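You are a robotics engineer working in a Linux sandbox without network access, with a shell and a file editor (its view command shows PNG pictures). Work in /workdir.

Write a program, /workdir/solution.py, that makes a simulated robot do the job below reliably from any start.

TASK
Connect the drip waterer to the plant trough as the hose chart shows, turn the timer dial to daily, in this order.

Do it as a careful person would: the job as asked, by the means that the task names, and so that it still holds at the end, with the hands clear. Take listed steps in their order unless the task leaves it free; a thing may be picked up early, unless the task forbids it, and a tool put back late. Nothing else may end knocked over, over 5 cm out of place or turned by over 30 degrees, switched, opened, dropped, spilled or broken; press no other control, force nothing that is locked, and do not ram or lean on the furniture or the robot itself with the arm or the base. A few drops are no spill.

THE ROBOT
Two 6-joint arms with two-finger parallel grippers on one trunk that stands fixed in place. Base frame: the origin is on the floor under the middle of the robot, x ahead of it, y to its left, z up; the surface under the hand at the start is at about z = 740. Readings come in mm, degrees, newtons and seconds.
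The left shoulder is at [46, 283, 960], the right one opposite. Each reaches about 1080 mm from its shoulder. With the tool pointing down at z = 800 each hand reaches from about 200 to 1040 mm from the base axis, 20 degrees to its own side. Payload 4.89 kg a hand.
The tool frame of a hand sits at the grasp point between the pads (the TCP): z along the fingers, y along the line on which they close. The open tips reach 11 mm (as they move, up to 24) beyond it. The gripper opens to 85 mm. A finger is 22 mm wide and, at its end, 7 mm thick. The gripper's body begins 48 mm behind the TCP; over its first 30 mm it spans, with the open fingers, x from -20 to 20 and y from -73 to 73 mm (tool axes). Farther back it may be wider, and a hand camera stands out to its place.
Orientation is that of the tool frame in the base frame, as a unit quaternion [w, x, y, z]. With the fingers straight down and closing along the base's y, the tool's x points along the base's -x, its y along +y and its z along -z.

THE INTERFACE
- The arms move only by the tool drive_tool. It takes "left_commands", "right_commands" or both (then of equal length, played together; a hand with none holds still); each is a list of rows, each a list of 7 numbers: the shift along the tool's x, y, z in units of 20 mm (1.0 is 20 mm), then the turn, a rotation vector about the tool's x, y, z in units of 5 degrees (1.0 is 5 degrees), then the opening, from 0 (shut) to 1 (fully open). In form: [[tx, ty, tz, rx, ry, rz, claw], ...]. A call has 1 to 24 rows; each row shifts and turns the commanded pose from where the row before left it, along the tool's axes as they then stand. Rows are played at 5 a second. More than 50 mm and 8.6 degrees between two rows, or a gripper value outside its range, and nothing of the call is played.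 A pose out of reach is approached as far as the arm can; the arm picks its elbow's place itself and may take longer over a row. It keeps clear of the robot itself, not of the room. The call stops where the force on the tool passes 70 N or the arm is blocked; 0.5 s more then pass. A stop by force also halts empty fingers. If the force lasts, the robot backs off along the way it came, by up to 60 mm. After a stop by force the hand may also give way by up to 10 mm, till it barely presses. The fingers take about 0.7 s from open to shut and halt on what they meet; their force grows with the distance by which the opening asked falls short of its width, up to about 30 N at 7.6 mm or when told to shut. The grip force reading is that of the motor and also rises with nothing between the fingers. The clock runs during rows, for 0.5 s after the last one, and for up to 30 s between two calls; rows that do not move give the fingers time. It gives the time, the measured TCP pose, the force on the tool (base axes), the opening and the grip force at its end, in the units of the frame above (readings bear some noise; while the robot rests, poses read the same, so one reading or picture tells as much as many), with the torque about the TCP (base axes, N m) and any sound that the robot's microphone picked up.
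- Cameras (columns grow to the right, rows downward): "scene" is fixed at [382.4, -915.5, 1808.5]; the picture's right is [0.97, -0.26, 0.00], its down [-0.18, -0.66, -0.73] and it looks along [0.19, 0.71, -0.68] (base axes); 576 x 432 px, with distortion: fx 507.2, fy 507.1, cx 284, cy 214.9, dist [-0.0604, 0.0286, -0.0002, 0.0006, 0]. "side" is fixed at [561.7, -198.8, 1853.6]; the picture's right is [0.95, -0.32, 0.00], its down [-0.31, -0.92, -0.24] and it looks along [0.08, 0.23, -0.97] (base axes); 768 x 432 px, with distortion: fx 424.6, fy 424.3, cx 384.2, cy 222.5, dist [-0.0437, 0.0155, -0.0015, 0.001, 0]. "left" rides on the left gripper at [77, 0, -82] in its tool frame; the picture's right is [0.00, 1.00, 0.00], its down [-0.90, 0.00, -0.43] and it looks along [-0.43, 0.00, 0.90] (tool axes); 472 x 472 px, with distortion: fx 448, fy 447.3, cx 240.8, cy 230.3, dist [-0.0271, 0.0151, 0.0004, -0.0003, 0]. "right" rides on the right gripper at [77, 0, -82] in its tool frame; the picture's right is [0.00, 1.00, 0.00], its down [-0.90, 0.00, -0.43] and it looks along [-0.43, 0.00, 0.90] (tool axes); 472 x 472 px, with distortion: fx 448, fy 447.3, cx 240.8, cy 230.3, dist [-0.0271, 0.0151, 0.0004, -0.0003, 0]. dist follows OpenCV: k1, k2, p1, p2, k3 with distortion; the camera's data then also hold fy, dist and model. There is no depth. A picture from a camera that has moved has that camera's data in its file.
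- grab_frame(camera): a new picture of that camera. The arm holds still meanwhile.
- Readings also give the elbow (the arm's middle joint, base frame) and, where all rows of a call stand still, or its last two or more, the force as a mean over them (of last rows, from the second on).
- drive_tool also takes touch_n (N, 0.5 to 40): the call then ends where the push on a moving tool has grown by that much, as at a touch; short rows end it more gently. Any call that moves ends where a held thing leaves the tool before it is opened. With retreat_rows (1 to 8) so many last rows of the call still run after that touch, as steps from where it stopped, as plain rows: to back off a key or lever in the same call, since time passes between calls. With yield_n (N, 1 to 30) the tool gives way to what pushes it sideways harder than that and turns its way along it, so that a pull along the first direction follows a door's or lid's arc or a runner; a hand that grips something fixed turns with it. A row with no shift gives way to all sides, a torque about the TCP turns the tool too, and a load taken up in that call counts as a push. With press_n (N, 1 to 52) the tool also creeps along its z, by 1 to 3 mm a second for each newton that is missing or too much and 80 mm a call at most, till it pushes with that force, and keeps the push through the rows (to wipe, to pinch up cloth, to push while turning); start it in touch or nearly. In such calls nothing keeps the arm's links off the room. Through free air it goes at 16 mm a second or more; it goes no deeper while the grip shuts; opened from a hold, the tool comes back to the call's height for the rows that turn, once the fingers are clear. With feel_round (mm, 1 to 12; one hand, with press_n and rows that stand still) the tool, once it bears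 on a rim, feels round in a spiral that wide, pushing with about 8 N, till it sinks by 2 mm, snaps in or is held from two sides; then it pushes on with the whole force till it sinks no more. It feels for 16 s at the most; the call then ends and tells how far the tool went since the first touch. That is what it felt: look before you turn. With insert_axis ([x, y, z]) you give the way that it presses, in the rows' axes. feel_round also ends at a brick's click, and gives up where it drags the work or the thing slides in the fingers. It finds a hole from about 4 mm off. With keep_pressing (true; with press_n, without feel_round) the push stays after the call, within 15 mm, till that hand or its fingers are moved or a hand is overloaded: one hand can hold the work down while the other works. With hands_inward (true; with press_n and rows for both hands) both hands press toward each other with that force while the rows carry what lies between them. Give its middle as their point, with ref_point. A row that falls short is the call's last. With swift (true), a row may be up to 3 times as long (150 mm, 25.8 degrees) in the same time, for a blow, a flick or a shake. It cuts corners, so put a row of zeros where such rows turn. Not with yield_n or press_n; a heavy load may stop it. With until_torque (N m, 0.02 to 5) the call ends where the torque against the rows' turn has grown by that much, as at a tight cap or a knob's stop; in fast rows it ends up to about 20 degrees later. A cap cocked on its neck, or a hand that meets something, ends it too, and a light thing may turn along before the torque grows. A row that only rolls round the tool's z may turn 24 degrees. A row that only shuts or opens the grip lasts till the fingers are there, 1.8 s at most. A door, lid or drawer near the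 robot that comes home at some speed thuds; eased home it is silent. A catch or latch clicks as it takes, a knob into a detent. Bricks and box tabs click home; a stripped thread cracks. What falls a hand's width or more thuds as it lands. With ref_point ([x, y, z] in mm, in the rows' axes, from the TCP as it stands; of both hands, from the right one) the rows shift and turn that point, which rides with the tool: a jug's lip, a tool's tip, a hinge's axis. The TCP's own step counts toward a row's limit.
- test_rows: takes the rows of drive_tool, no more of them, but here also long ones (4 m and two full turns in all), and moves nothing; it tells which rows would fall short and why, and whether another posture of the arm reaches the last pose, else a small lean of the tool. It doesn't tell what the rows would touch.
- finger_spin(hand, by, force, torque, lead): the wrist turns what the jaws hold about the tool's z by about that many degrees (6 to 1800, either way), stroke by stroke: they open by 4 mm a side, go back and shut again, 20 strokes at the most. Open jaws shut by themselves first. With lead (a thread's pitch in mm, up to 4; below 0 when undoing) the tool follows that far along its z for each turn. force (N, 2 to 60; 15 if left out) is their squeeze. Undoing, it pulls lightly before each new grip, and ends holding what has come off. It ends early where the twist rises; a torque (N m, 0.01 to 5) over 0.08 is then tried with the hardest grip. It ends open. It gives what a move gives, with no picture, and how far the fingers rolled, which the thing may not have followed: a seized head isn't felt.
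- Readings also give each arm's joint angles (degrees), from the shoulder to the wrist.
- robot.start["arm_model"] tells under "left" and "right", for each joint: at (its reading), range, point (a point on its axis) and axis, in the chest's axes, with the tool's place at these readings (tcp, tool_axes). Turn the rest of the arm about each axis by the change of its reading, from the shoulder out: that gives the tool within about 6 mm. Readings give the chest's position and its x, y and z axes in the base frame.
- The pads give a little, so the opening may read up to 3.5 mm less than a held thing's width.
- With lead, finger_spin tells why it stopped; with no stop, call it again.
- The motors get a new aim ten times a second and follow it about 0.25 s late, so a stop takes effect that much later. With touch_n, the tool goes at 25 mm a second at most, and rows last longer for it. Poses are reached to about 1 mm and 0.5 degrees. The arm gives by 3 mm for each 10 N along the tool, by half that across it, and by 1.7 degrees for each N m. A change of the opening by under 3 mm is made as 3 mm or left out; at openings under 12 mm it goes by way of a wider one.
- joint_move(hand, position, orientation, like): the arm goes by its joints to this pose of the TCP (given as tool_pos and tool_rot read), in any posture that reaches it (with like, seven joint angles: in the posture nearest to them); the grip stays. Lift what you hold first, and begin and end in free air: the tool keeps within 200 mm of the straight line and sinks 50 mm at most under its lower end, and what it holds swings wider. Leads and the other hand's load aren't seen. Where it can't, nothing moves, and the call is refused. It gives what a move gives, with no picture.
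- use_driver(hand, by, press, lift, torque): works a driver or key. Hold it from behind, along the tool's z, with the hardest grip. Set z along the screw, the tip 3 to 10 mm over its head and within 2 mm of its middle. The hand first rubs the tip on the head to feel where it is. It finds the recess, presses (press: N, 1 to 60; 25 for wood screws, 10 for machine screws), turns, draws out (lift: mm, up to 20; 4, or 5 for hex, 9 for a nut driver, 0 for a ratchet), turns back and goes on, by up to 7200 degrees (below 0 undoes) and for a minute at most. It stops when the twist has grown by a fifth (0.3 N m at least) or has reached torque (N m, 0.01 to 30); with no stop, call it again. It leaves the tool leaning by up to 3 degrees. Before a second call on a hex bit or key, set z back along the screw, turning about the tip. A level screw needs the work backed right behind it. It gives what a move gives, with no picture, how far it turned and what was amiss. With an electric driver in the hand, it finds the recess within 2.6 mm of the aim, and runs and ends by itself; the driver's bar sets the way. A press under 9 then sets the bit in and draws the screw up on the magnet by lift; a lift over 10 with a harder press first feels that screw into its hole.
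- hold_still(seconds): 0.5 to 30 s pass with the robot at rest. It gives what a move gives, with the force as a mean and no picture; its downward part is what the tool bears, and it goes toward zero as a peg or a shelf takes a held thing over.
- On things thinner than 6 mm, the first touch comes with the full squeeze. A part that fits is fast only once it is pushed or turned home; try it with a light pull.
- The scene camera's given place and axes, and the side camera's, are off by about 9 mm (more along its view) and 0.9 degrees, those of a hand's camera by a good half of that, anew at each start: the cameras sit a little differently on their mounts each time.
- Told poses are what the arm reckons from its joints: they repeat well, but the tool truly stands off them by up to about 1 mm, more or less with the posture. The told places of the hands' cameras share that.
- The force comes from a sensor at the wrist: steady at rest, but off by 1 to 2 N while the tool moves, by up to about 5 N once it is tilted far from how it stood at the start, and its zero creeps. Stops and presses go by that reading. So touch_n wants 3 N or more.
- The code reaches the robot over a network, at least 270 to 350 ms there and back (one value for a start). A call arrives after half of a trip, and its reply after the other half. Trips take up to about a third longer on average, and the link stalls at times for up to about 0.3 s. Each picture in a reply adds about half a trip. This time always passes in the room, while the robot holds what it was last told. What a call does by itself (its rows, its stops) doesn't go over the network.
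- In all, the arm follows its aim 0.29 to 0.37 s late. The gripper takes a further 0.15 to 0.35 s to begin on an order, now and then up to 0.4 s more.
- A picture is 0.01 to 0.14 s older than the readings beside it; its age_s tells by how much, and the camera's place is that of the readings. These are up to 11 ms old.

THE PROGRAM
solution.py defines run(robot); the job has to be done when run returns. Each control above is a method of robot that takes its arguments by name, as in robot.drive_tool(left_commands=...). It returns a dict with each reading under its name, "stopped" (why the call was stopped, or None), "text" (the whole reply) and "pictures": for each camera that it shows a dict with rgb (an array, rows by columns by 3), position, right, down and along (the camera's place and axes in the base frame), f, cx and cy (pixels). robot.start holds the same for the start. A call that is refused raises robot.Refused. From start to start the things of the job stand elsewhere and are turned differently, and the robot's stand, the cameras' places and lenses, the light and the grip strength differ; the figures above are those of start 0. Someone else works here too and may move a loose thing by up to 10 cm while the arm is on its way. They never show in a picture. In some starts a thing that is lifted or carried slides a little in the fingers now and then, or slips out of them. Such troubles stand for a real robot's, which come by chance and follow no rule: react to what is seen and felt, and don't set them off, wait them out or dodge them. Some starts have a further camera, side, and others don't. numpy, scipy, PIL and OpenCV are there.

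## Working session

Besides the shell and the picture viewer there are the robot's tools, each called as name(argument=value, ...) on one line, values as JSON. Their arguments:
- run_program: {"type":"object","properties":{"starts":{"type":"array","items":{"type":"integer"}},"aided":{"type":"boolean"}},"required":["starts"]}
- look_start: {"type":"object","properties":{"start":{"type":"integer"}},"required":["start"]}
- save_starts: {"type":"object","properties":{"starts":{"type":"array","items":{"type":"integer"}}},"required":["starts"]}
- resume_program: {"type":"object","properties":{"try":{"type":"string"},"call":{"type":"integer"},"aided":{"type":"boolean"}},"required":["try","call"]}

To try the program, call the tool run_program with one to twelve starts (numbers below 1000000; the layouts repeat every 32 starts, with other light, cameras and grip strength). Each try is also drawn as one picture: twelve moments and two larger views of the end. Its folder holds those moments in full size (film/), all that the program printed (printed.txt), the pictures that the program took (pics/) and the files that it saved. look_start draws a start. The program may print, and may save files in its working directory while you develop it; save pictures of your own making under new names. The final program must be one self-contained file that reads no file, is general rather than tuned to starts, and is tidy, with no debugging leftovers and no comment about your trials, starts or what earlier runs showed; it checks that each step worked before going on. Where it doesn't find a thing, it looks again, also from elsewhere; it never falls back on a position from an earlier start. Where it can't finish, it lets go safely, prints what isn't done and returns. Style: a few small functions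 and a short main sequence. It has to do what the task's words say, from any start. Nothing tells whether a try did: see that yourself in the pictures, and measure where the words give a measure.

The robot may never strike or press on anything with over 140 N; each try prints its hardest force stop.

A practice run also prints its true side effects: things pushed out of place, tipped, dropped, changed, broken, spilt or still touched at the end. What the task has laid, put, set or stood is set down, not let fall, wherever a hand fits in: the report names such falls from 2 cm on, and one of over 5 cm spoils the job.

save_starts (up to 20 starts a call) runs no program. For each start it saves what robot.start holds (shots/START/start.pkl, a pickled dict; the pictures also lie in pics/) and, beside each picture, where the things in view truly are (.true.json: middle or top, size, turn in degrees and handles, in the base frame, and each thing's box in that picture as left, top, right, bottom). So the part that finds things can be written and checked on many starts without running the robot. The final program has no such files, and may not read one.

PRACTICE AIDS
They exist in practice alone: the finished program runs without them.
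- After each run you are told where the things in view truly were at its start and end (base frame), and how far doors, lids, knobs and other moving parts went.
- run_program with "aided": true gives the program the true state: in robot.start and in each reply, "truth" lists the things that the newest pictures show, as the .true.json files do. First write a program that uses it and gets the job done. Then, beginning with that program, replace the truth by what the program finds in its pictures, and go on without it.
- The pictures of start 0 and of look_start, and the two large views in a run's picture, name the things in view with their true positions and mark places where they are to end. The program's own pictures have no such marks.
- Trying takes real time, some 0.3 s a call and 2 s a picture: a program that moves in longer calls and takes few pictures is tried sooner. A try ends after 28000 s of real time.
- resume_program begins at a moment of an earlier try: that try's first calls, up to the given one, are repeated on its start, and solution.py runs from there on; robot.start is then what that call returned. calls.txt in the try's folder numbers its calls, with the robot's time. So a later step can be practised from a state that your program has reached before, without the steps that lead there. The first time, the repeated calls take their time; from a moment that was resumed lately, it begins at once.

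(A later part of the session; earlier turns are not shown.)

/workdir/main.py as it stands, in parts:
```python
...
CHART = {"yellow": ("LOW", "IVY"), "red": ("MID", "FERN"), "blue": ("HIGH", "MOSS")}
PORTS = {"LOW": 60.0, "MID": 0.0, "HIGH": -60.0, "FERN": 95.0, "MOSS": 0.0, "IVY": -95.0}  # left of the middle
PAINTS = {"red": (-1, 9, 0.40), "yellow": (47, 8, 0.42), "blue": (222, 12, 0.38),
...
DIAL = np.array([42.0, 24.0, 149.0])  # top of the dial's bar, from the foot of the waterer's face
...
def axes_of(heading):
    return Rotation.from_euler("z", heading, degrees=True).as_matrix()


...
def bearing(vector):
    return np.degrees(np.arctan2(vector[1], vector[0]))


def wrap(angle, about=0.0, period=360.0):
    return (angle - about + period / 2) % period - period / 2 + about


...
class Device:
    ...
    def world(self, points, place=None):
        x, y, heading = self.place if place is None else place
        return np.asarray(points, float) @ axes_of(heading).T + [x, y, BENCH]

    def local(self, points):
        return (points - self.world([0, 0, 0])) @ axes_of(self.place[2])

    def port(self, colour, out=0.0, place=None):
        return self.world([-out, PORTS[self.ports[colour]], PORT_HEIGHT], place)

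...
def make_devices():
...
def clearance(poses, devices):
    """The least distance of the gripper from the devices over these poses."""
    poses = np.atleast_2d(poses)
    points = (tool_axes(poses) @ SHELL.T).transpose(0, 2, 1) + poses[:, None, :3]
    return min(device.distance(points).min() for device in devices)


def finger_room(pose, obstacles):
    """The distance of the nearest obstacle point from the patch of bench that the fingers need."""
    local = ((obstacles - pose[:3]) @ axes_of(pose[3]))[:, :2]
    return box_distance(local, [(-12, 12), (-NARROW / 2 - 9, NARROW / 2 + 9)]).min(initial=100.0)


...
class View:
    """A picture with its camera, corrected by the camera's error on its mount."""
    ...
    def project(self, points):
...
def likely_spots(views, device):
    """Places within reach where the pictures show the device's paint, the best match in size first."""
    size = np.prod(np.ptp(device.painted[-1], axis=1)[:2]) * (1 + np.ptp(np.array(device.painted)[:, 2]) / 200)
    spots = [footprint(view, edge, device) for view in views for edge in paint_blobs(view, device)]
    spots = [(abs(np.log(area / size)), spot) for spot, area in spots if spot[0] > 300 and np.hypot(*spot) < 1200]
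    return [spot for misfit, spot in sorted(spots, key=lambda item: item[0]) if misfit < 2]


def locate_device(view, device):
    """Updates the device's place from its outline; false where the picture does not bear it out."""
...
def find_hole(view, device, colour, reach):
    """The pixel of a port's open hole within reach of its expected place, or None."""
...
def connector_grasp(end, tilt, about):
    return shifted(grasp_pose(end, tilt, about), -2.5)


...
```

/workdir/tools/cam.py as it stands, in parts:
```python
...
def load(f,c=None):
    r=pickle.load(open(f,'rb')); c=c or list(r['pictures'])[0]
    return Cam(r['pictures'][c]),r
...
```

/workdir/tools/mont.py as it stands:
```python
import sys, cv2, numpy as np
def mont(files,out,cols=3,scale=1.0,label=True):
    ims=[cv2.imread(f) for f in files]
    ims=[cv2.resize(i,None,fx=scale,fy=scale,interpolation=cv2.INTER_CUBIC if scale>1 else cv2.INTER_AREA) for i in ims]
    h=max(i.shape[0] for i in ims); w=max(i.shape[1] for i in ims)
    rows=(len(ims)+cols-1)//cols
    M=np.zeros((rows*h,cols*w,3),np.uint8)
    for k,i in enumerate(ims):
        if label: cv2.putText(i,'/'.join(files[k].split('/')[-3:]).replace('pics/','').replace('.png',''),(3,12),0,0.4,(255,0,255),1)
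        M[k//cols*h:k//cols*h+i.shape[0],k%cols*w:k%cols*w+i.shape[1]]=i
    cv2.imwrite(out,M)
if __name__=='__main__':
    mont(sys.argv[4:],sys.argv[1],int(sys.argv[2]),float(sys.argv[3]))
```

run_program(starts=[0])

```text
start 0: the program ran to its end; ended at 200 s after 123 calls; force stops 0; side effects: none; picture: runs/006_start0/film.png
truly, at the start (base frame, mm): yellow hose middle [582.0, 15.0, 744.0]; yellow connector middle [582.0, 304.0, 747.0], turned -6.0 degrees; yellow connector middle [581.0, -273.0, 747.0], turned -7.0 degrees; red hose middle [502.0, -22.0, 744.0]; red connector middle [513.0, 266.0, 747.0], turned -7.0 degrees; red connector middle [492.0, -310.0, 747.0], turned -9.0 degrees; blue hose middle [636.0, -65.0, 744.0]; blue connector middle [604.0, 221.0, 747.0], turned 0.0 degrees; blue connector middle [669.0, -352.0, 747.0], turned -3.0 degrees; timer dial middle [709.0, 201.0, 879.0], turned to 0.0 degrees (shut 0.0, open 180.0); plant trough middle [713.0, -109.0, 815.0], turned -85.0 degrees
truly, at the end (base frame, mm): yellow hose middle [547.0, 27.0, 750.0]; yellow connector middle [655.0, 238.0, 778.0], turned 94.0 degrees; yellow connector middle [595.0, -246.0, 747.0], turned 18.0 degrees; red hose middle [515.0, -22.0, 751.0]; red connector middle [657.0, 176.0, 778.0], turned 101.0 degrees; red connector middle [515.0, -300.0, 747.0], turned 5.0 degrees; blue hose middle [636.0, -65.0, 744.0]; blue connector middle [604.0, 221.0, 747.0], turned 0.0 degrees; blue connector middle [669.0, -352.0, 747.0], turned -3.0 degrees; timer dial middle [709.0, 201.0, 879.0], turned to 0.0 degrees (shut 0.0, open 180.0); drip waterer middle [723.0, 177.0, 805.0], turned -88.0 degrees
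truly, parts that move: timer dial turns from 0 (shut) to 180 (open) degrees: 0 at the start, 0 to 0 on the way, 0 at the end
 96.  25.] room -4.5 gap -16.4
Trying again: the blue hose can't be taken anywhere.
SURVEY waterer 10 {'red', 'yellow'} 179.4
   locate waterer [666.3 175.5   1.   -4.6] moved [ 3.3  1.4 -0.2] 0.96 409
   in_port {'yellow': np.float64(0.9129554655870445), 'red': np.float64(0.8897795591182365), 'blue': np.float64(0.0)}
   connector [604.7 212.9  96.6] 0.9 0.75
   plan blue left [605. 210. 743.  97.  15.] room -4.3 gap -11.8
   plan blue left [605. 210. 745.  97.  25.] room -4.3 gap -13.4
   plan blue right [605. 210. 743.  97.  15.] room -4.3 gap -11.8
   plan blue right [605. 210. 745.  97.  25.] room -4.3 gap -13.4
Trying again: the blue hose can't be taken anywhere.
SURVEY waterer 11 {'red', 'yellow'} 184.0
   locate waterer [663.8 175.2   1.1  -1.8] moved [-2.4 -0.3  0.1] 0.86 361
   in_port {'yellow': np.float64(0.8884297520661157), 'red': np.float64(0.8962655601659751), 'blue': np.float64(0.0)}
   connector [604.8 212.9  96.9] 0.9 0.76
   plan blue left [605. 210. 743.  97.  15.] room -3.9 gap -14.5
   plan blue left [605. 210. 745.  97.  25.] room -3.9 gap -16.1
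   plan blue right [605. 210. 743.  97.  15.] room -3.9 gap -14.5
   plan blue right [605. 210. 745.  97.  25.] room -3.9 gap -16.1
Trying again: the blue hose can't be taken anywhere.
SURVEY waterer 12 {'red', 'yellow'} 188.6
   locate waterer [664.  175.2   1.   -2.1] moved [ 0.2  0.  -0.1] 0.86 370
   in_port {'yellow': np.float64(0.9092783505154639), 'red': np.float64(0.9064449064449065), 'blue': np.float64(0.0)}
   connector [604.6 212.9  96.5] 0.9 0.76
   plan blue left [605. 210. 743.  97.  15.] room -4.0 gap -13.9
   plan blue left [605. 210. 745.  97.  25.] room -4.0 gap -15.4
   plan blue right [605. 210. 743.  97.  15.] room -4.0 gap -13.9
   plan blue right [605. 210. 745.  97.  25.] room -4.0 gap -15.4
Trying again: the blue hose can't be taken anywhere.
SURVEY waterer 13 {'red', 'yellow'} 193.2
   locate waterer [662.8 174.8   1.1  -0.9] moved [-1.3 -0.4  0.1] 0.92 339
   in_port {'yellow': np.float64(0.845841784989858), 'red': np.float64(0.8548387096774194), 'blue': np.float64(0.0)}
   connector [604.6 213.   97.1] 0.89 0.76
   plan blue left [605. 210. 743.  97.  15.] room -4.3 gap -15.5
   plan blue left [605. 210. 745.  97.  25.] room -4.3 gap -17.2
   plan blue right [605. 210. 743.  97.  15.] room -4.3 gap -15.5
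   plan blue right [605. 210. 745.  97.  25.] room -4.3 gap -17.2
Trying again: the blue hose can't be taken anywhere.
Not done: not all hoses are in the waterer.
```

```bash
cd /workdir && head -120 runs/006_start0/printed.txt | cut -c1-260; ls runs/006_start0/pics | grep png | head -60 | tr '\n' ' '
```

```text
   locate waterer [663.3 183.7   1.2  -3.7] moved [0.7 4.5 2.4] 0.96 386
   locate trough [ 657.3 -112.9    5.    -0. ] moved [ 1.  -7.9  6.2] 0.98 264
   hole LOW 0.97 0.2 [-1.6  0.4]
   hole MID 0.97 0.2 [-2.4  0.4]
   hole HIGH 0.97 0.2 [-2.8  0. ]
   hole LOW 0.98 0.19 [-4.  -1.2]
   hole MID 0.98 0.19 [-4.8 -1.2]
   hole HIGH 0.98 0.19 [-5.6 -0.8]
   hole LOW 0.97 0.19 [-1.6  5.2]
   hole MID 0.96 0.19 [-0.4  5.2]
   hole HIGH 0.96 0.23 [1.2 5.2]
   hole LOW 0.98 0.2 [-4.4 -0.8]
   hole MID 0.97 0.18 [-4.  -1.2]
   hole HIGH 0.59 0.19 [-3.6 -1.6]
CALIB left [-1.5700e+00  3.1500e+00  5.5000e-01 -1.3000e-01  6.0000e-01 -8.0000e-02
  6.6727e+02  1.7591e+02  1.2200e+00] was [663.3 183.7   1.2] 11 rms 0.78
   hole IVY 0.97 0.24 [ 4.4 -6. ]
   hole FERN 0.97 0.25 [ 0.8 -6.8]
   hole MOSS 0.97 0.2 [ 2.4 -6.4]
   hole IVY 0.97 0.21 [ 6.  -3.6]
   hole FERN 0.97 0.24 [ 0.8 -4.8]
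   hole MOSS 0.97 0.21 [ 3.6 -4.4]
   hole IVY 0.96 0.24 [ 6.4 -0.8]
   hole FERN 0.97 0.23 [-1.6 -0.8]
   hole MOSS 0.96 0.2 [ 2.4 -0.8]
   hole IVY 0.96 0.24 [ 7.6 -3.2]
   hole FERN 0.89 0.21 [-1.2 -4.4]
   hole MOSS 0.96 0.23 [ 3.2 -4. ]
CALIB right [-3.4400e+00 -1.3700e+00 -1.3030e+01  4.4000e-01 -1.2000e-01 -3.5000e-01
  6.5625e+02 -1.1303e+02  4.7400e+00] was [ 657.3 -112.9    5. ] 12 rms 0.085
SURVEY waterer 0 set() 49.8
   locate waterer [662.8 175.1   1.   -1.1] moved [-4.5 -0.8 -0.2] 0.9 345
   in_port {'yellow': np.float64(0.0), 'red': np.float64(0.0), 'blue': np.float64(0.0)}
   connector [582.9 301.5  90.8] 1.0 0.96
   connector [514.8 265.3  88. ] 1.0 0.96
   connector [603.8 220.3  96.2] 1.0 0.94
   plan blue left [604. 218. 743.  96.  15.] room -8.4 gap -14.3
   plan blue left [604. 218. 745.  96.  25.] room -8.4 gap -15.7
   plan blue right [604. 218. 743.  96.  15.] room -8.4 gap -14.3
   plan blue right [604. 218. 745.  96.  25.] room -8.4 gap -15.7
   plan red left [515. 263. 743.  88.  15.] room 43.7 gap 78.3
   connector [513.6 265.2  87.6] 0.86 0.88
   close look [-1.3 -0.1  0.  -0.5  0. ] room 41.4
       68.3 left [514.1 262.3 742.7  87.7  14.8] [-0.5  0.3  0.4] ["stopped in row 10 (left hand): the force on the tool changed by as much as was asked; the commanded pose now lies on the row's line, as far along as the tool got"]
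   pinch: touched -0.2 width 14.8
   held red expected [2.7 0.  3.  0. ] seat [ 2.9  0.2  2.9 -0.3] 0.6
   held red expected [ 2.9  0.2  2.9 -0.3] seat [ 2.8 -0.1  2.4 -3.8] 0.62
   hole MID 0.97 0.18 [0.4 0. ]
   held red expected [ 2.6 -0.1  2.6  0. ] seat [ 2.7 -0.4  2.4 -2.2] 0.68
   hole MID 0.92 0.21 [0.  0.4]
       90.9 left [653.1 175.4 774.9   1.5  13.8] [-0.9  0.5  0.5] ['the left tool went since the first touch: [15.9, 0.5, 0.2]', 'heard: snap', 'stopped in row 3 (left hand): it sank and bears again, or is held from two sides; the commanded pose is now the mea
   PUSH red waterer 20 short -4.5 snap [-8.   0.3 -0.6]
SURVEY waterer 1 {'red'} 94.5
   locate waterer [666.3 175.4   0.8  -4.3] moved [ 2.5  0.  -0.2] 0.98 398
   in_port {'yellow': np.float64(0.0), 'red': np.float64(0.9308943089430894), 'blue': np.float64(0.0)}
   connector [583.3 301.5  90.5] 1.0 0.94
   connector [604.  220.3  96. ] 1.0 0.91
   plan blue left [604. 218. 743.  96.  15.] room -8.0 gap -10.8
   plan blue left [604. 218. 745.  96.  25.] room -8.0 gap -12.3
   plan blue right [604. 218. 743.  96.  15.] room -8.0 gap -10.8
   plan blue right [604. 218. 745.  96.  25.] room -8.0 gap -12.3
   plan yellow left [583. 299. 743.  90.  15.] room 52.2 gap 12.4
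   connector [582.6 302.9  89.7] 0.94 0.93
   close look [-0.7  1.5  0.  -0.7  0. ] room 48.3
       107.9 left [583.1 299.7 742.7  89.7  14.8] [-0.4  0.1  0.8] ["stopped in row 8 (left hand): the force on the tool changed by as much as was asked; the commanded pose now lies on the row's line, as far along as the tool got"]
   pinch: touched -0.2 width 14.8
   held yellow expected [1.8 0.  3.  0. ] seat [ 1.3  0.1  3.  -0.5] 0.63
   held yellow expected [ 1.3  0.1  3.  -0.5] seat [ 1.6  0.2  3.1 -1.9] 0.6
   hole LOW 0.98 0.15 [ 2. -2.]
   held yellow expected [1.5 0.2 3.2 0. ] seat [ 1.3 -0.2  2.5 -3.1] 0.71
   hole LOW 0.95 0.2 [0.  0.4]
       127.8 left [652.9 237.7 775.1   1.2  14. ] [-1.4 -0.1  0.9] ['the left tool went since the first touch: [15.1, 0.3, 0.5]', 'heard: snap', 'stopped in row 3 (left hand): it sank and bears again, or is held from two sides; the commanded pose is now the me
   PUSH yellow waterer 20 short -3.8 snap [-8.7  0.6 -0.3]
SURVEY waterer 2 {'red', 'yellow'} 131.3
   locate waterer [ 6.628e+02  1.746e+02  1.100e+00 -5.000e-01] moved [-0.8 -2.7  0.2] 0.95 326
   in_port {'yellow': np.float64(0.8397565922920892), 'red': np.float64(0.8455445544554455), 'blue': np.float64(0.0)}
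   connector [604.9 212.7  96.8] 0.89 0.78
   plan blue left [605. 210. 743.  97.  15.] room -4.2 gap -15.5
   plan blue left [605. 210. 745.  97.  25.] room -4.2 gap -17.1
   plan blue right [605. 210. 743.  97.  15.] room -4.2 gap -15.5
   plan blue right [605. 210. 745.  97.  25.] room -4.2 gap -17.1
Trying again: the blue hose can't be taken anywhere.
SURVEY waterer 3 {'red', 'yellow'} 137.1
   locate waterer [665.1 175.1   1.   -3.4] moved [ 2.3  0.5 -0. ] 0.9 393
   in_port {'yellow': np.float64(0.8985507246376812), 'red': np.float64(0.9134808853118712), 'blue': np.float64(0.0)}
   connector [604.5 212.7  96.4] 0.9 0.75
   plan blue left [605. 210. 743.  96.  15.] room -4.3 gap -12.7
   plan blue left [605. 210. 745.  96.  25.] room -4.3 gap -14.2
   plan blue right [605. 210. 743.  96.  15.] room -4.3 gap -12.7
   plan blue right [605. 210. 745.  96.  25.] room -4.3 gap -14.2
Trying again: the blue hose can't be taken anywhere.
SURVEY waterer 4 {'red', 'yellow'} 141.8
   locate waterer [ 6.625e+02  1.747e+02  1.100e+00 -4.000e-01] moved [-2.6 -0.3  0. ] 0.95 328
   in_port {'yellow': np.float64(0.8545454545454545), 'red': np.float64(0.8521400778210116), 'blue': np.float64(0.0)}
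   connector [604.6 212.8  96.9] 0.89 0.77
   plan blue left [605. 210. 743.  97.  15.] room -4.4 gap -15.7
   plan blue left [605. 210. 745.  97.  25.] room -4.4 gap -17.3
   plan blue right [605. 210. 743.  97.  15.] room -4.4 gap -15.7
   plan blue right [605. 210. 745.  97.  25.] room -4.4 gap -17.3
Trying again: the blue hose can't be taken anywhere.
SURVEY waterer 5 {'red', 'yellow'} 146.4
   locate waterer [662.9 174.9   1.1  -0.8] moved [0.4 0.2 0.1] 0.92 339
   in_port {'yellow': np.float64(0.859504132231405), 'red': np.float64(0.8608870967741935), 'blue': np.float64(0.0)}
   connector [604.8 213.2  95.7] 0.92 0.78
   plan blue left [605. 211. 743.  96.  15.] room -4.2 gap -14.7
   plan blue left [605. 211. 745.  96.  25.] room -4.2 gap -16.0
   plan blue right [605. 211. 743.  96.  15.] room -4.2 gap -14.7
   plan blue right [605. 211. 745.  96.  25.] room -4.2 gap -16.0
Trying again: the blue hose can't be taken anywhere.
SURVEY waterer 6 {'red', 'yellow'} 151.0
   locate waterer [663.7 174.7   1.3  -1.8] moved [ 0.8 -0.2  0.2] 0.85 365
   in_port {'yellow': np.float64(0.8641975308641975), 'red': np.float64(0.8722109533468559), 'blue': np.float64(0.0)}
   connector [604.6 212.9  96.9] 0.89 0.78
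   plan blue left [605. 210. 743.  97.  15.] room -4.5 gap -14.5
   plan blue left [605. 210. 745.  97.  25.] room -4.5 gap -16.1
   plan blue right [605. 210. 743.  97.  15.] room -4.5 gap -14.5
   plan blue right [605. 210. 745.  97.  25.] room -4.5 gap -16.1
Trying again: the blue hose can't be taken anywhere.
SURVEY waterer 7 {'red', 'yellow'} 155.6
   locate waterer [663.  174.7   1.1  -1.2] moved [-0.7  0.  -0.2] 0.9 348
000_left.png 000_right.png 000_scene.png 000_side.png 004_left.png 008_right.png 013_left.png 016_left.png 020_left.png 023_left.png 028_right.png 032_right.png 035_right.png 039_right.png 043_left.png 047_left.png 053_left.png 056_left.png 058_left.png 066_left.png 070_left.png 076_left.png 079_left.png 081_left.png 088_left.png 093_left.png 098_left.png 102_left.png 107_left.png 111_left.png 116_left.png 118_left.png 121_left.png 125_left.png 130_left.png 134_left.png 138_left.png 143_left.png 
```

View /workdir/runs/006_start0/film.png

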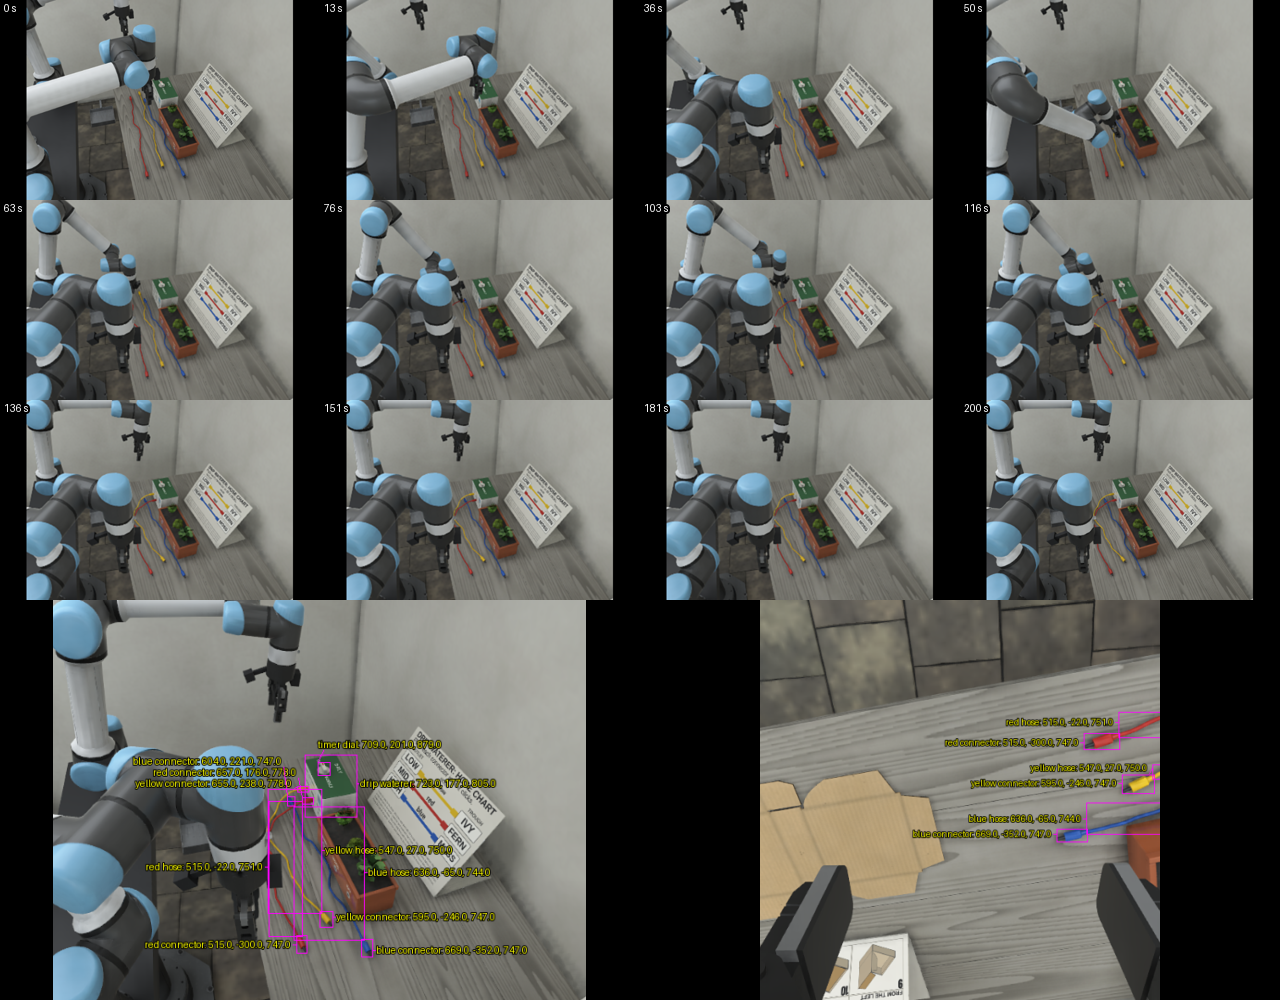

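```bash
cd /workdir && cat > tools/pics.py <<'E'
import json,cv2,numpy as np
def pic(f):
    p=json.load(open(f.replace('.png','.json'))); p['rgb']=cv2.imread(f)[...,::-1].copy(); return p
E
cat > tools/dbg_cal.py <<'E'
import sys; sys.path[:0]=['.','tools']
from main import *; from pics import pic
np.set_printoptions(precision=2,suppress=True,linewidth=170)
W,T=make_devices(); W.place=np.array([663.3,183.7,1.2])
S=[]
for n in ('013','016','020','023'):
    p=pic(f'runs/006_start0/pics/{n}_left.png'); v=View(p); print(n,p['age_s'],p['position'])
    for c in CHART:
        px=find_hole(v,W,c,14.)
        if px is not None: S.append((p,c,px))
def res(x): return np.r_[np.ravel([View(p,x[:6]).project(W.port(c,place=x[6:]))-px for p,c,px in S])/.5,x[:3]/[4,4,8],x[3:6]/.4]
f=least_squares(res,np.r_[np.zeros(6),W.place],loss='soft_l1',f_scale=2.)
print(f.x); print(f.fun[:-6].reshape(-1,2)/2)
E
python3 tools/dbg_cal.py; python3 - <<'E'
import json
d=json.load(open('/workdir/shots/0/pics/000_scene.true.json'))
for t in d['things']: print(t)
E
cat runs/006_start0/calls.txt | head -50 | cut -c1-150; python3 tools/mont.py view/a.png 4 1 runs/006_start0/pics/{013,016,020,023,043,056,058,088}_left.png
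```

```text
013 0.029 [446.0, 179.8, 1098.8]
   hole LOW 0.97 0.2 [-1.6  0.4]
   hole MID 0.97 0.2 [-2.   0.4]
   hole HIGH 0.97 0.2 [-2.8  0. ]
016 0.053 [508.1, 90.4, 997.4]
   hole LOW 0.98 0.19 [-4.  -1.2]
   hole MID 0.98 0.19 [-4.8 -1.2]
   hole HIGH 0.98 0.19 [-5.2 -0.8]
020 0.036 [504.5, 271.6, 996.6]
   hole LOW 0.97 0.19 [-1.2  5.2]
   hole MID 0.97 0.19 [0.  5.2]
   hole HIGH 0.96 0.23 [1.2 5.2]
023 0.044 [494.4, 179.9, 892.8]
   hole LOW 0.98 0.2 [-4.4 -0.8]
   hole MID 0.97 0.18 [-4.  -1.2]
   hole HIGH 0.59 0.19 [-3.6 -1.6]
[ -1.56   3.15   0.56  -0.13   0.6   -0.08 667.27 175.92   1.22]
[[-1.08  0.63]
 [ 0.03  0.82]
 [ 1.12  1.02]
 [-0.64 -1.16]
 [-0.06 -0.83]
 [ 0.69 -0.42]
 [-1.24 -0.69]
 [-0.22 -0.69]
 [ 0.55 -0.59]
 [ 0.25  0.91]
 [ 0.13  1.29]]
{'name': 'yellow hose', 'centre': [582.0, 15.0, 744.0], 'corners': [[582.0, 281.0, 747.0], [581.0, -251.0, 747.0], [581.0, -251.0, 747.0], [582.0, 281.0, 747.0]], 'top_z': 747.0, 'box': [245, 206, 292, 346]}
{'name': 'yellow connector', 'centre': [582.0, 304.0, 747.0], 'size': [15.0, 15.0, 49.0], 'yaw': -6.0, 'tilt': 90, 'foot_top_z': [740.0, 755.0], 'box': [242, 196, 247, 206]}
{'name': 'yellow connector', 'centre': [581.0, -273.0, 747.0], 'size': [15.0, 15.0, 49.0], 'yaw': -7.0, 'tilt': 90, 'foot_top_z': [740.0, 755.0], 'box': [289, 346, 297, 364]}
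{'name': 'red hose', 'centre': [502.0, -22.0, 744.0], 'corners': [[512.0, 244.0, 747.0], [493.0, -288.0, 747.0], [493.0, -288.0, 747.0], [512.0, 244.0, 747.0]], 'top_z': 747.0, 'box': [225, 217, 259, 367]}
{'name': 'red connector', 'centre': [513.0, 266.0, 747.0], 'size': [15.0, 15.0, 49.0], 'yaw': -7.0, 'tilt': 90, 'foot_top_z': [740.0, 755.0], 'box': [222, 207, 228, 217]}
{'name': 'red connector', 'centre': [492.0, -310.0, 747.0], 'size': [15.0, 15.0, 49.0], 'yaw': -9.0, 'tilt': 90, 'foot_top_z': [740.0, 755.0], 'box': [256, 367, 264, 387]}
{'name': 'blue hose', 'centre': [636.0, -65.0, 744.0], 'corners': [[607.0, 199.0, 747.0], [666.0, -330.0, 747.0], [666.0, -330.0, 747.0], [607.0, 199.0, 747.0]], 'top_z': 747.0, 'box': [261, 227, 336, 367]}
{'name': 'blue connector', 'centre': [604.0, 221.0, 747.0], 'size': [15.0, 15.0, 49.0], 'yaw': 0.0, 'tilt': 90, 'foot_top_z': [740.0, 755.0], 'box': [253, 212, 259, 223]}
{'name': 'blue connector', 'centre': [669.0, -352.0, 747.0], 'size': [15.0, 15.0, 49.0], 'yaw': -3.0, 'tilt': 90, 'foot_top_z': [740.0, 755.0], 'box': [333, 366, 345, 385]}
{'name': 'timer dial', 'centre': [709.0, 201.0, 879.0], 'handles': [[709.0, 201.0, 883.0]], 'moves': 'turns', 'axis': [0.0, 0.0, -1.0], 'pivot': [709.0, 201.0, 870.0], 'now': 0.0, 'shut_open': [0.0, 180.0], 'box': [286, 175, 299, 189]}
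{'name': 'plant trough', 'centre': [713.0, -109.0, 815.0], 'size': [306.0, 116.0, 151.0], 'yaw': -85.0, 'tilt': 0, 'foot_top_z': [740.0, 891.0], 'box': [285, 220, 374, 344]}
1 3.3 s drive_tool
2 5.5 s drive_tool
3 5.8 s grab_frame
4 9.5 s drive_tool
5 13.1 s drive_tool
6 13.4 s grab_frame
7 17.3 s drive_tool
8 17.6 s test_rows
9 20.8 s drive_tool
10 21.2 s grab_frame
11 21.8 s test_rows
12 24.0 s drive_tool
13 24.3 s grab_frame
14 24.8 s test_rows
15 27.8 s drive_tool
16 28.1 s grab_frame
17 28.6 s test_rows
18 31.2 s drive_tool
19 31.5 s grab_frame
20 35.8 s drive_tool
21 36.1 s test_rows
22 39.5 s drive_tool
23 39.9 s grab_frame
24 40.4 s test_rows
25 42.6 s drive_tool
26 42.9 s grab_frame
27 43.4 s test_rows
28 46.4 s drive_tool
29 46.7 s grab_frame
30 47.2 s test_rows
31 49.8 s drive_tool
32 50.1 s grab_frame
33 54.6 s drive_tool
34 57.8 s drive_tool
35 58.1 s grab_frame
36 58.7 s test_rows
37 63.5 s drive_tool
38 63.8 s grab_frame
39 65.5 s drive_tool
40 68.3 s drive_tool
41 69.5 s drive_tool
42 71.3 s drive_tool
43 71.6 s grab_frame
44 76.5 s drive_tool
45 76.8 s grab_frame
46 78.9 s drive_tool
47 79.2 s grab_frame
48 80.6 s drive_tool
49 90.9 s drive_tool
50 92.7 s drive_tool
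```

View /workdir/view/a.png

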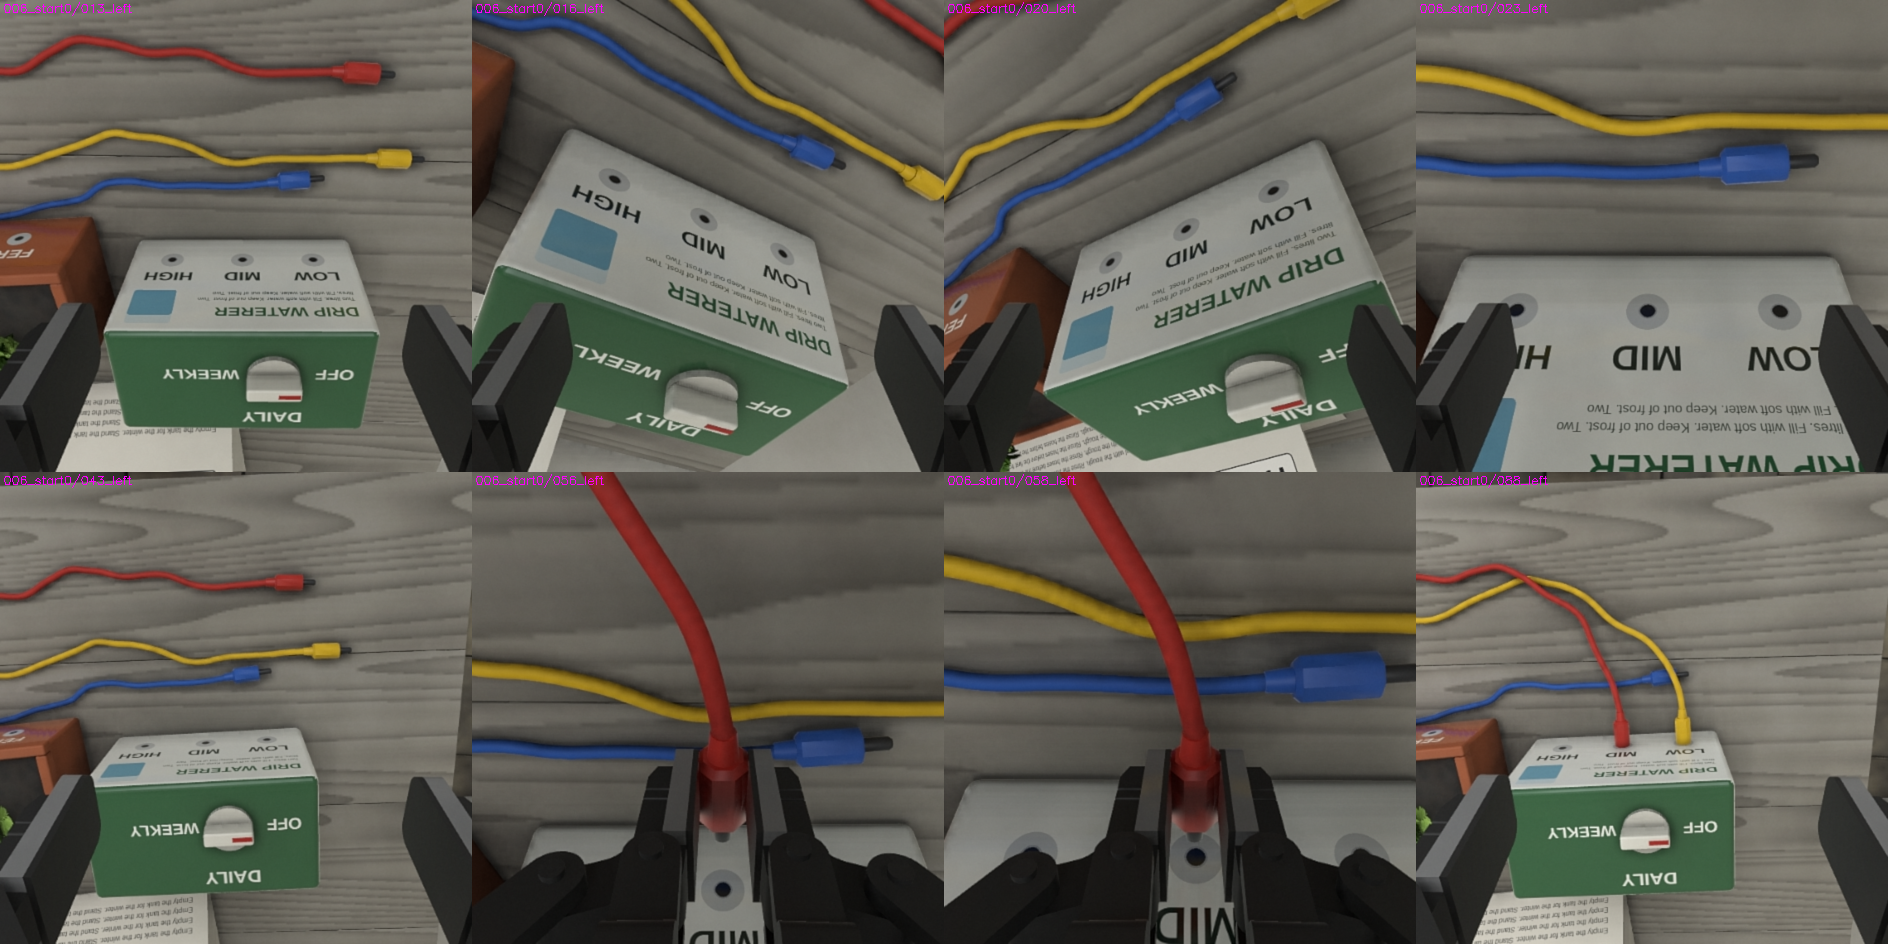

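```bash
cd /workdir && sed -i 's/"LOW": 60.0, "MID": 0.0, "HIGH": -60.0/"LOW": 62.0, "MID": 0.0, "HIGH": -62.0/' main.py && python3 tools/dbg_cal.py | tail -12; cat > tools/layouts.py <<'E'
import sys,glob,json,pickle,io,contextlib; sys.path.insert(0,'.')
from main import *
np.set_printoptions(precision=0,suppress=True,linewidth=200)
def layout(s):
    d=pickle.load(open(f'shots/{s}/start.pkl','rb')); T={}
    for f in glob.glob(f'shots/{s}/pics/*.true.json'):
        for t in json.load(open(f))['things']: T[(t['name'],tuple(t['centre']))]=t
    devs=make_devices()
    for x,n in zip(devs,('drip waterer','plant trough')):
        t=[v for k,v in T.items() if k[0]==n]
        if t:
            h=t[0]['yaw']+90; x.place=np.r_[np.array(t[0]['centre'][:2])-55*axes_of(h)[:2,0],h]
    if devs[0].place is None:
        dial=np.array([k[1] for k in T if k[0]=='timer dial'][0][:2]); devs[0].place=np.r_[dial-axes_of(devs[1].place[2])[:2,:2]@DIAL[:2],devs[1].place[2]]
        with contextlib.redirect_stdout(io.StringIO()):
            locate_device(View(d['pictures']['left'],opening=85),devs[0]) or locate_device(View(d['pictures']['right'],opening=85),devs[0])
        h=devs[0].place[2]; devs[0].place[:2]=dial-axes_of(h)[:2,:2]@DIAL[:2]
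    H={}
    for c in CHART:
        h=[t for k,t in T.items() if k[0]==c+' hose']
        if h: H[c]=np.array(h[0]['corners'][:2])
    return d,devs,H
if __name__=='__main__':
  for s in range(32):
    d,devs,H=layout(s); line=f"{s:2d} rel {devs[0].place[2]-devs[1].place[2]:4.0f} gapW {devs[1].local(devs[0].world([0,0,0]))[:2]} LOW-IVY {np.linalg.norm(devs[0].port('yellow',37)-devs[1].port('yellow',37)):.0f}"
    for x in devs:
        line+=' |'
        for c,(a,b) in H.items():
            if np.linalg.norm(a[:2]-devs[0].place[:2])>np.linalg.norm(b[:2]-devs[0].place[:2]): a,b=b,a
            if x is devs[1]: a,b=b,a
            u=(a-b)/np.linalg.norm(a-b); e=np.r_[(a+22*u)[:2],bearing(u)]
            gap=max(clearance(connector_grasp(e,t,x.place[2]),devs) for t in (15,25))
            o=np.vstack([np.linspace(p+(p-q)*.07,q+(q-p)*.07,200) for k,(p,q) in H.items() if k!=c])
            room=finger_room(connector_grasp(e,15,0),o)-3
            l=x.local(np.r_[e[:2],740])
            line+=f" {c[0]}({-l[0]:4.0f},{l[1]:4.0f}){'D' if gap<8 else ' '}{'H' if room<1 else ' '}"
    print(line)
E
python3 tools/layouts.py
```

```text
[ -1.45   1.47  -6.29   0.17   0.63   0.07 667.48 175.84   1.22]
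[[-0.11  0.11]
 [-0.03  0.12]
 [ 0.05  0.14]
 [-0.03 -0.13]
 [ 0.01 -0.08]
 [-0.01 -0.06]
 [-0.12 -0.04]
 [-0.06 -0.1 ]
 [ 0.04 -0.12]
 [ 0.02  0.08]
 [ 0.16  0.11]]
 0 rel   -4 gapW [ 35. 288.] LOW-IVY 449 | y(  83, 129)   r( 153,  93)   b(  62,  46)DH | y(  91,-152)   r( 182,-181)   b(  11,-238)D Traceback (most recent call last):
  File "/workdir/tools/layouts.py", line 25, in <module>
    d,devs,H=layout(s); line=f"{s:2d} rel {devs[0].place[2]-devs[1].place[2]:4.0f} gapW {devs[1].local(devs[0].world([0,0,0]))[:2]} LOW-IVY {np.linalg.norm(devs[0].port('yellow',37)-devs[1].port('yellow',37)):.0f}"
                                                            ~~~~~~~~~~~~~^^^
TypeError: 'NoneType' object is not subscriptable
```

```bash
cd /workdir && python3 - <<'E'
s=open('tools/layouts.py').read()
s=s.replace("    if devs[0].place is None:\n","""    if devs[1].place is None:
        V=[View(p) for k,p in d['pictures'].items() if k!='side']
        a,b=[likely_spots(V,x)[0] for x in devs]; hd=wrap(bearing(a-b)+90,bearing(a+b),180.)
        devs[1].place=np.r_[b-55*axes_of(hd)[:2,0],hd]
        with contextlib.redirect_stdout(io.StringIO()):
            any(locate_device(View(d['pictures'][k],opening=o),devs[1]) for k,o in (('right',85),('scene',None),('left',85)))
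    if devs[0].place is None:
""")
open('tools/layouts.py','w').write(s)
E
python3 tools/layouts.py
```

```text
 0 rel   -4 gapW [ 35. 288.] LOW-IVY 449 | y(  83, 129)   r( 153,  93)   b(  62,  46)DH | y(  91,-152)   r( 182,-181)   b(  11,-238)D 
 1 rel   14 gapW [ 33. 285.] LOW-IVY 431 | y( nan, nan)   r( 148, 192) H b( 128, 165)   | y( nan, nan)   r( 173,-141)   b(  58,-157)D 
 2 rel    8 gapW [  3. 282.] LOW-IVY 433 | y( nan, nan)   r( 162,  99) H b( 132, 215)   | y( nan, nan)   r( 158,-218)   b( 107, -97)  
 3 rel    7 gapW [ 20. 294.] LOW-IVY 446 | y( 154, 114)   r( nan, nan)   b( nan, nan)   | y(  84,-183)   r( nan, nan)   b( nan, nan)  
 4 rel    9 gapW [-20. 297.] LOW-IVY 448 | y( 171, 143)   r( nan, nan)   b(  63,  70)D  | y(  13,-130)D  r( nan, nan)   b(  47,-219)  
 5 rel   -4 gapW [ -7. 274.] LOW-IVY 433 | y( 163,  35)   r( 230, 109)   b(  70, 137)D  | y(  95,-252)   r( 267,-176)   b(  82,-161) H
 6 rel   31 gapW [-59. 252.] LOW-IVY 390 | y( 126, 110)   r( nan, nan)   b(  36, 177)   | y( 125,-287)   r( nan, nan)   b(  88,-184)  
 7 rel   -2 gapW [-77. 270.] LOW-IVY 435 | y( 235, 199)   r( nan, nan)   b( nan, nan)   | y( 244, -93)   r( nan, nan)   b( nan, nan)  
 8 rel    0 gapW [ 72. 275.] LOW-IVY 438 | y( nan, nan)   r( 222, 173)   b( 122,  64)   | y( nan, nan)   r( 175,-128)   b(   9,-235)D 
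 9 rel   13 gapW [  3. 285.] LOW-IVY 432 | y( nan, nan)   r( 207,  18)   b( nan, nan)   | y( nan, nan)   r(   4,-285)   b( nan, nan)  
10 rel    4 gapW [ 13. 292.] LOW-IVY 447 | y( nan, nan)   r( nan, nan)   b( 251, 164)   | y( nan, nan)   r( nan, nan)   b(  94,-114)  
11 rel   13 gapW [-62. 269.] LOW-IVY 423 | y( 191, 166)   r( 257, 190)   b( nan, nan)   | y( 133,-166)   r( 208,-159)   b( nan, nan)  
12 rel    2 gapW [  1. 294.] LOW-IVY 450 | y(  84, 185)   r( 154,  99)   b(  61, 115)DH | y(  50, -80)DH r( 199,-187)   b(  58,-168)D 
13 rel   -1 gapW [-36. 287.] LOW-IVY 446 | y( 116,  29)   r( nan, nan)   b(  82, 118)D  | y(   8,-237)   r( nan, nan)   b(   2,-157)DH
14 rel    4 gapW [-10. 279.] LOW-IVY 434 | y( 129, -15)   r( nan, nan)   b( nan, nan)   | y( -24,-293)   r( nan, nan)   b( nan, nan)  
15 rel   25 gapW [-87. 261.] LOW-IVY 412 | y( nan, nan)   r( 196,  41)   b( nan, nan)   | y( nan, nan)   r(  12,-269)   b( nan, nan)  
16 rel   24 gapW [-20. 275.] LOW-IVY 414 | y( 169, 263)   r( 214, 271)   b(  87, 164)   | y( 164,-117)   r( 283,-138)   b(  75,-180)  
17 rel   10 gapW [-63. 304.] LOW-IVY 459 | y(  33,  49)D  r( 224, 214)   b( nan, nan)   | y(  34,-225)   r( 250, -96)   b( nan, nan)  
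18 rel   -4 gapW [ 50. 281.] LOW-IVY 443 | y( 257,  67)   r( nan, nan)   b(  94, 183)   | y( 149,-210)   r( nan, nan)   b(  54,-107)D 
19 rel    0 gapW [ 16. 274.] LOW-IVY 432 | y( 190, 203)   r( nan, nan)   b( nan, nan)   | y( 176, -98)   r( nan, nan)   b( nan, nan)  
20 rel   11 gapW [-13. 271.] LOW-IVY 421 | y( nan, nan)   r( nan, nan)   b(  37, 114)D  | y( nan, nan)   r( nan, nan)   b(  53,-200)D 
21 rel   23 gapW [-50. 279.] LOW-IVY 422 | y(  78, 198)   r( 141, 265)   b( nan, nan)   | y( 165,-145)   r( 264,-109)   b( nan, nan)  
22 rel   36 gapW [-59. 273.] LOW-IVY 406 | y( nan, nan)   r( 102,  80)   b( 106, 237)   | y( nan, nan)   r(  46,-273)   b(  48,-122)D 
23 rel    5 gapW [-31. 301.] LOW-IVY 456 | y( 139, 206)   r( 266, 182)   b( 141, 117) H | y(  40, -63)D  r( 224,-110)   b( 129,-169)  
24 rel    3 gapW [-68. 293.] LOW-IVY 454 | y( nan, nan)   r( 220,  54)   b(  82,  39)D  | y( nan, nan)   r( 250,-239)   b(  34,-235)  
25 rel    6 gapW [ 52. 264.] LOW-IVY 419 | y( nan, nan)   r( nan, nan)   b(  77,  81)   | y( nan, nan)   r( nan, nan)   b(  13,-240)D 
26 rel    9 gapW [-76. 260.] LOW-IVY 420 | y( nan, nan)   r( nan, nan)   b(  17, 193)D  | y( nan, nan)   r( nan, nan)   b(  49,-123)D 
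27 rel   18 gapW [  3. 303.] LOW-IVY 446 | y( 154,  72)   r( 190, 164)   b( 107, 111)   | y( 125,-247)   r( 116,-163) H b(  85,-198)  
28 rel   26 gapW [  1. 269.] LOW-IVY 404 | y( nan, nan)   r( 232, 158)   b(  90, 175)   | y( nan, nan)   r( 149,-253)   b(  18,-171)D 
29 rel   35 gapW [ 40. 272.] LOW-IVY 397 | y( nan, nan)   r( 163, 232)   b( nan, nan)   | y( nan, nan)   r( 135,-196)   b( nan, nan)  
30 rel   11 gapW [ -7. 273.] LOW-IVY 423 | y( 173, 261)   r( 193,  86) H b( nan, nan)   | y( 232, -80)   r( 179,-255)   b( nan, nan)  
31 rel    6 gapW [-62. 281.] LOW-IVY 438 | y(  65, 225)   r( 191,  58)   b(  89, 117)   | y(  14, -54)D  r( 163,-251)   b(  61,-177)D /workdir/tools/layouts.py:37: RuntimeWarning: invalid value encountered in divide
  u=(a-b)/np.linalg.norm(a-b); e=np.r_[(a+22*u)[:2],bearing(u)]
```

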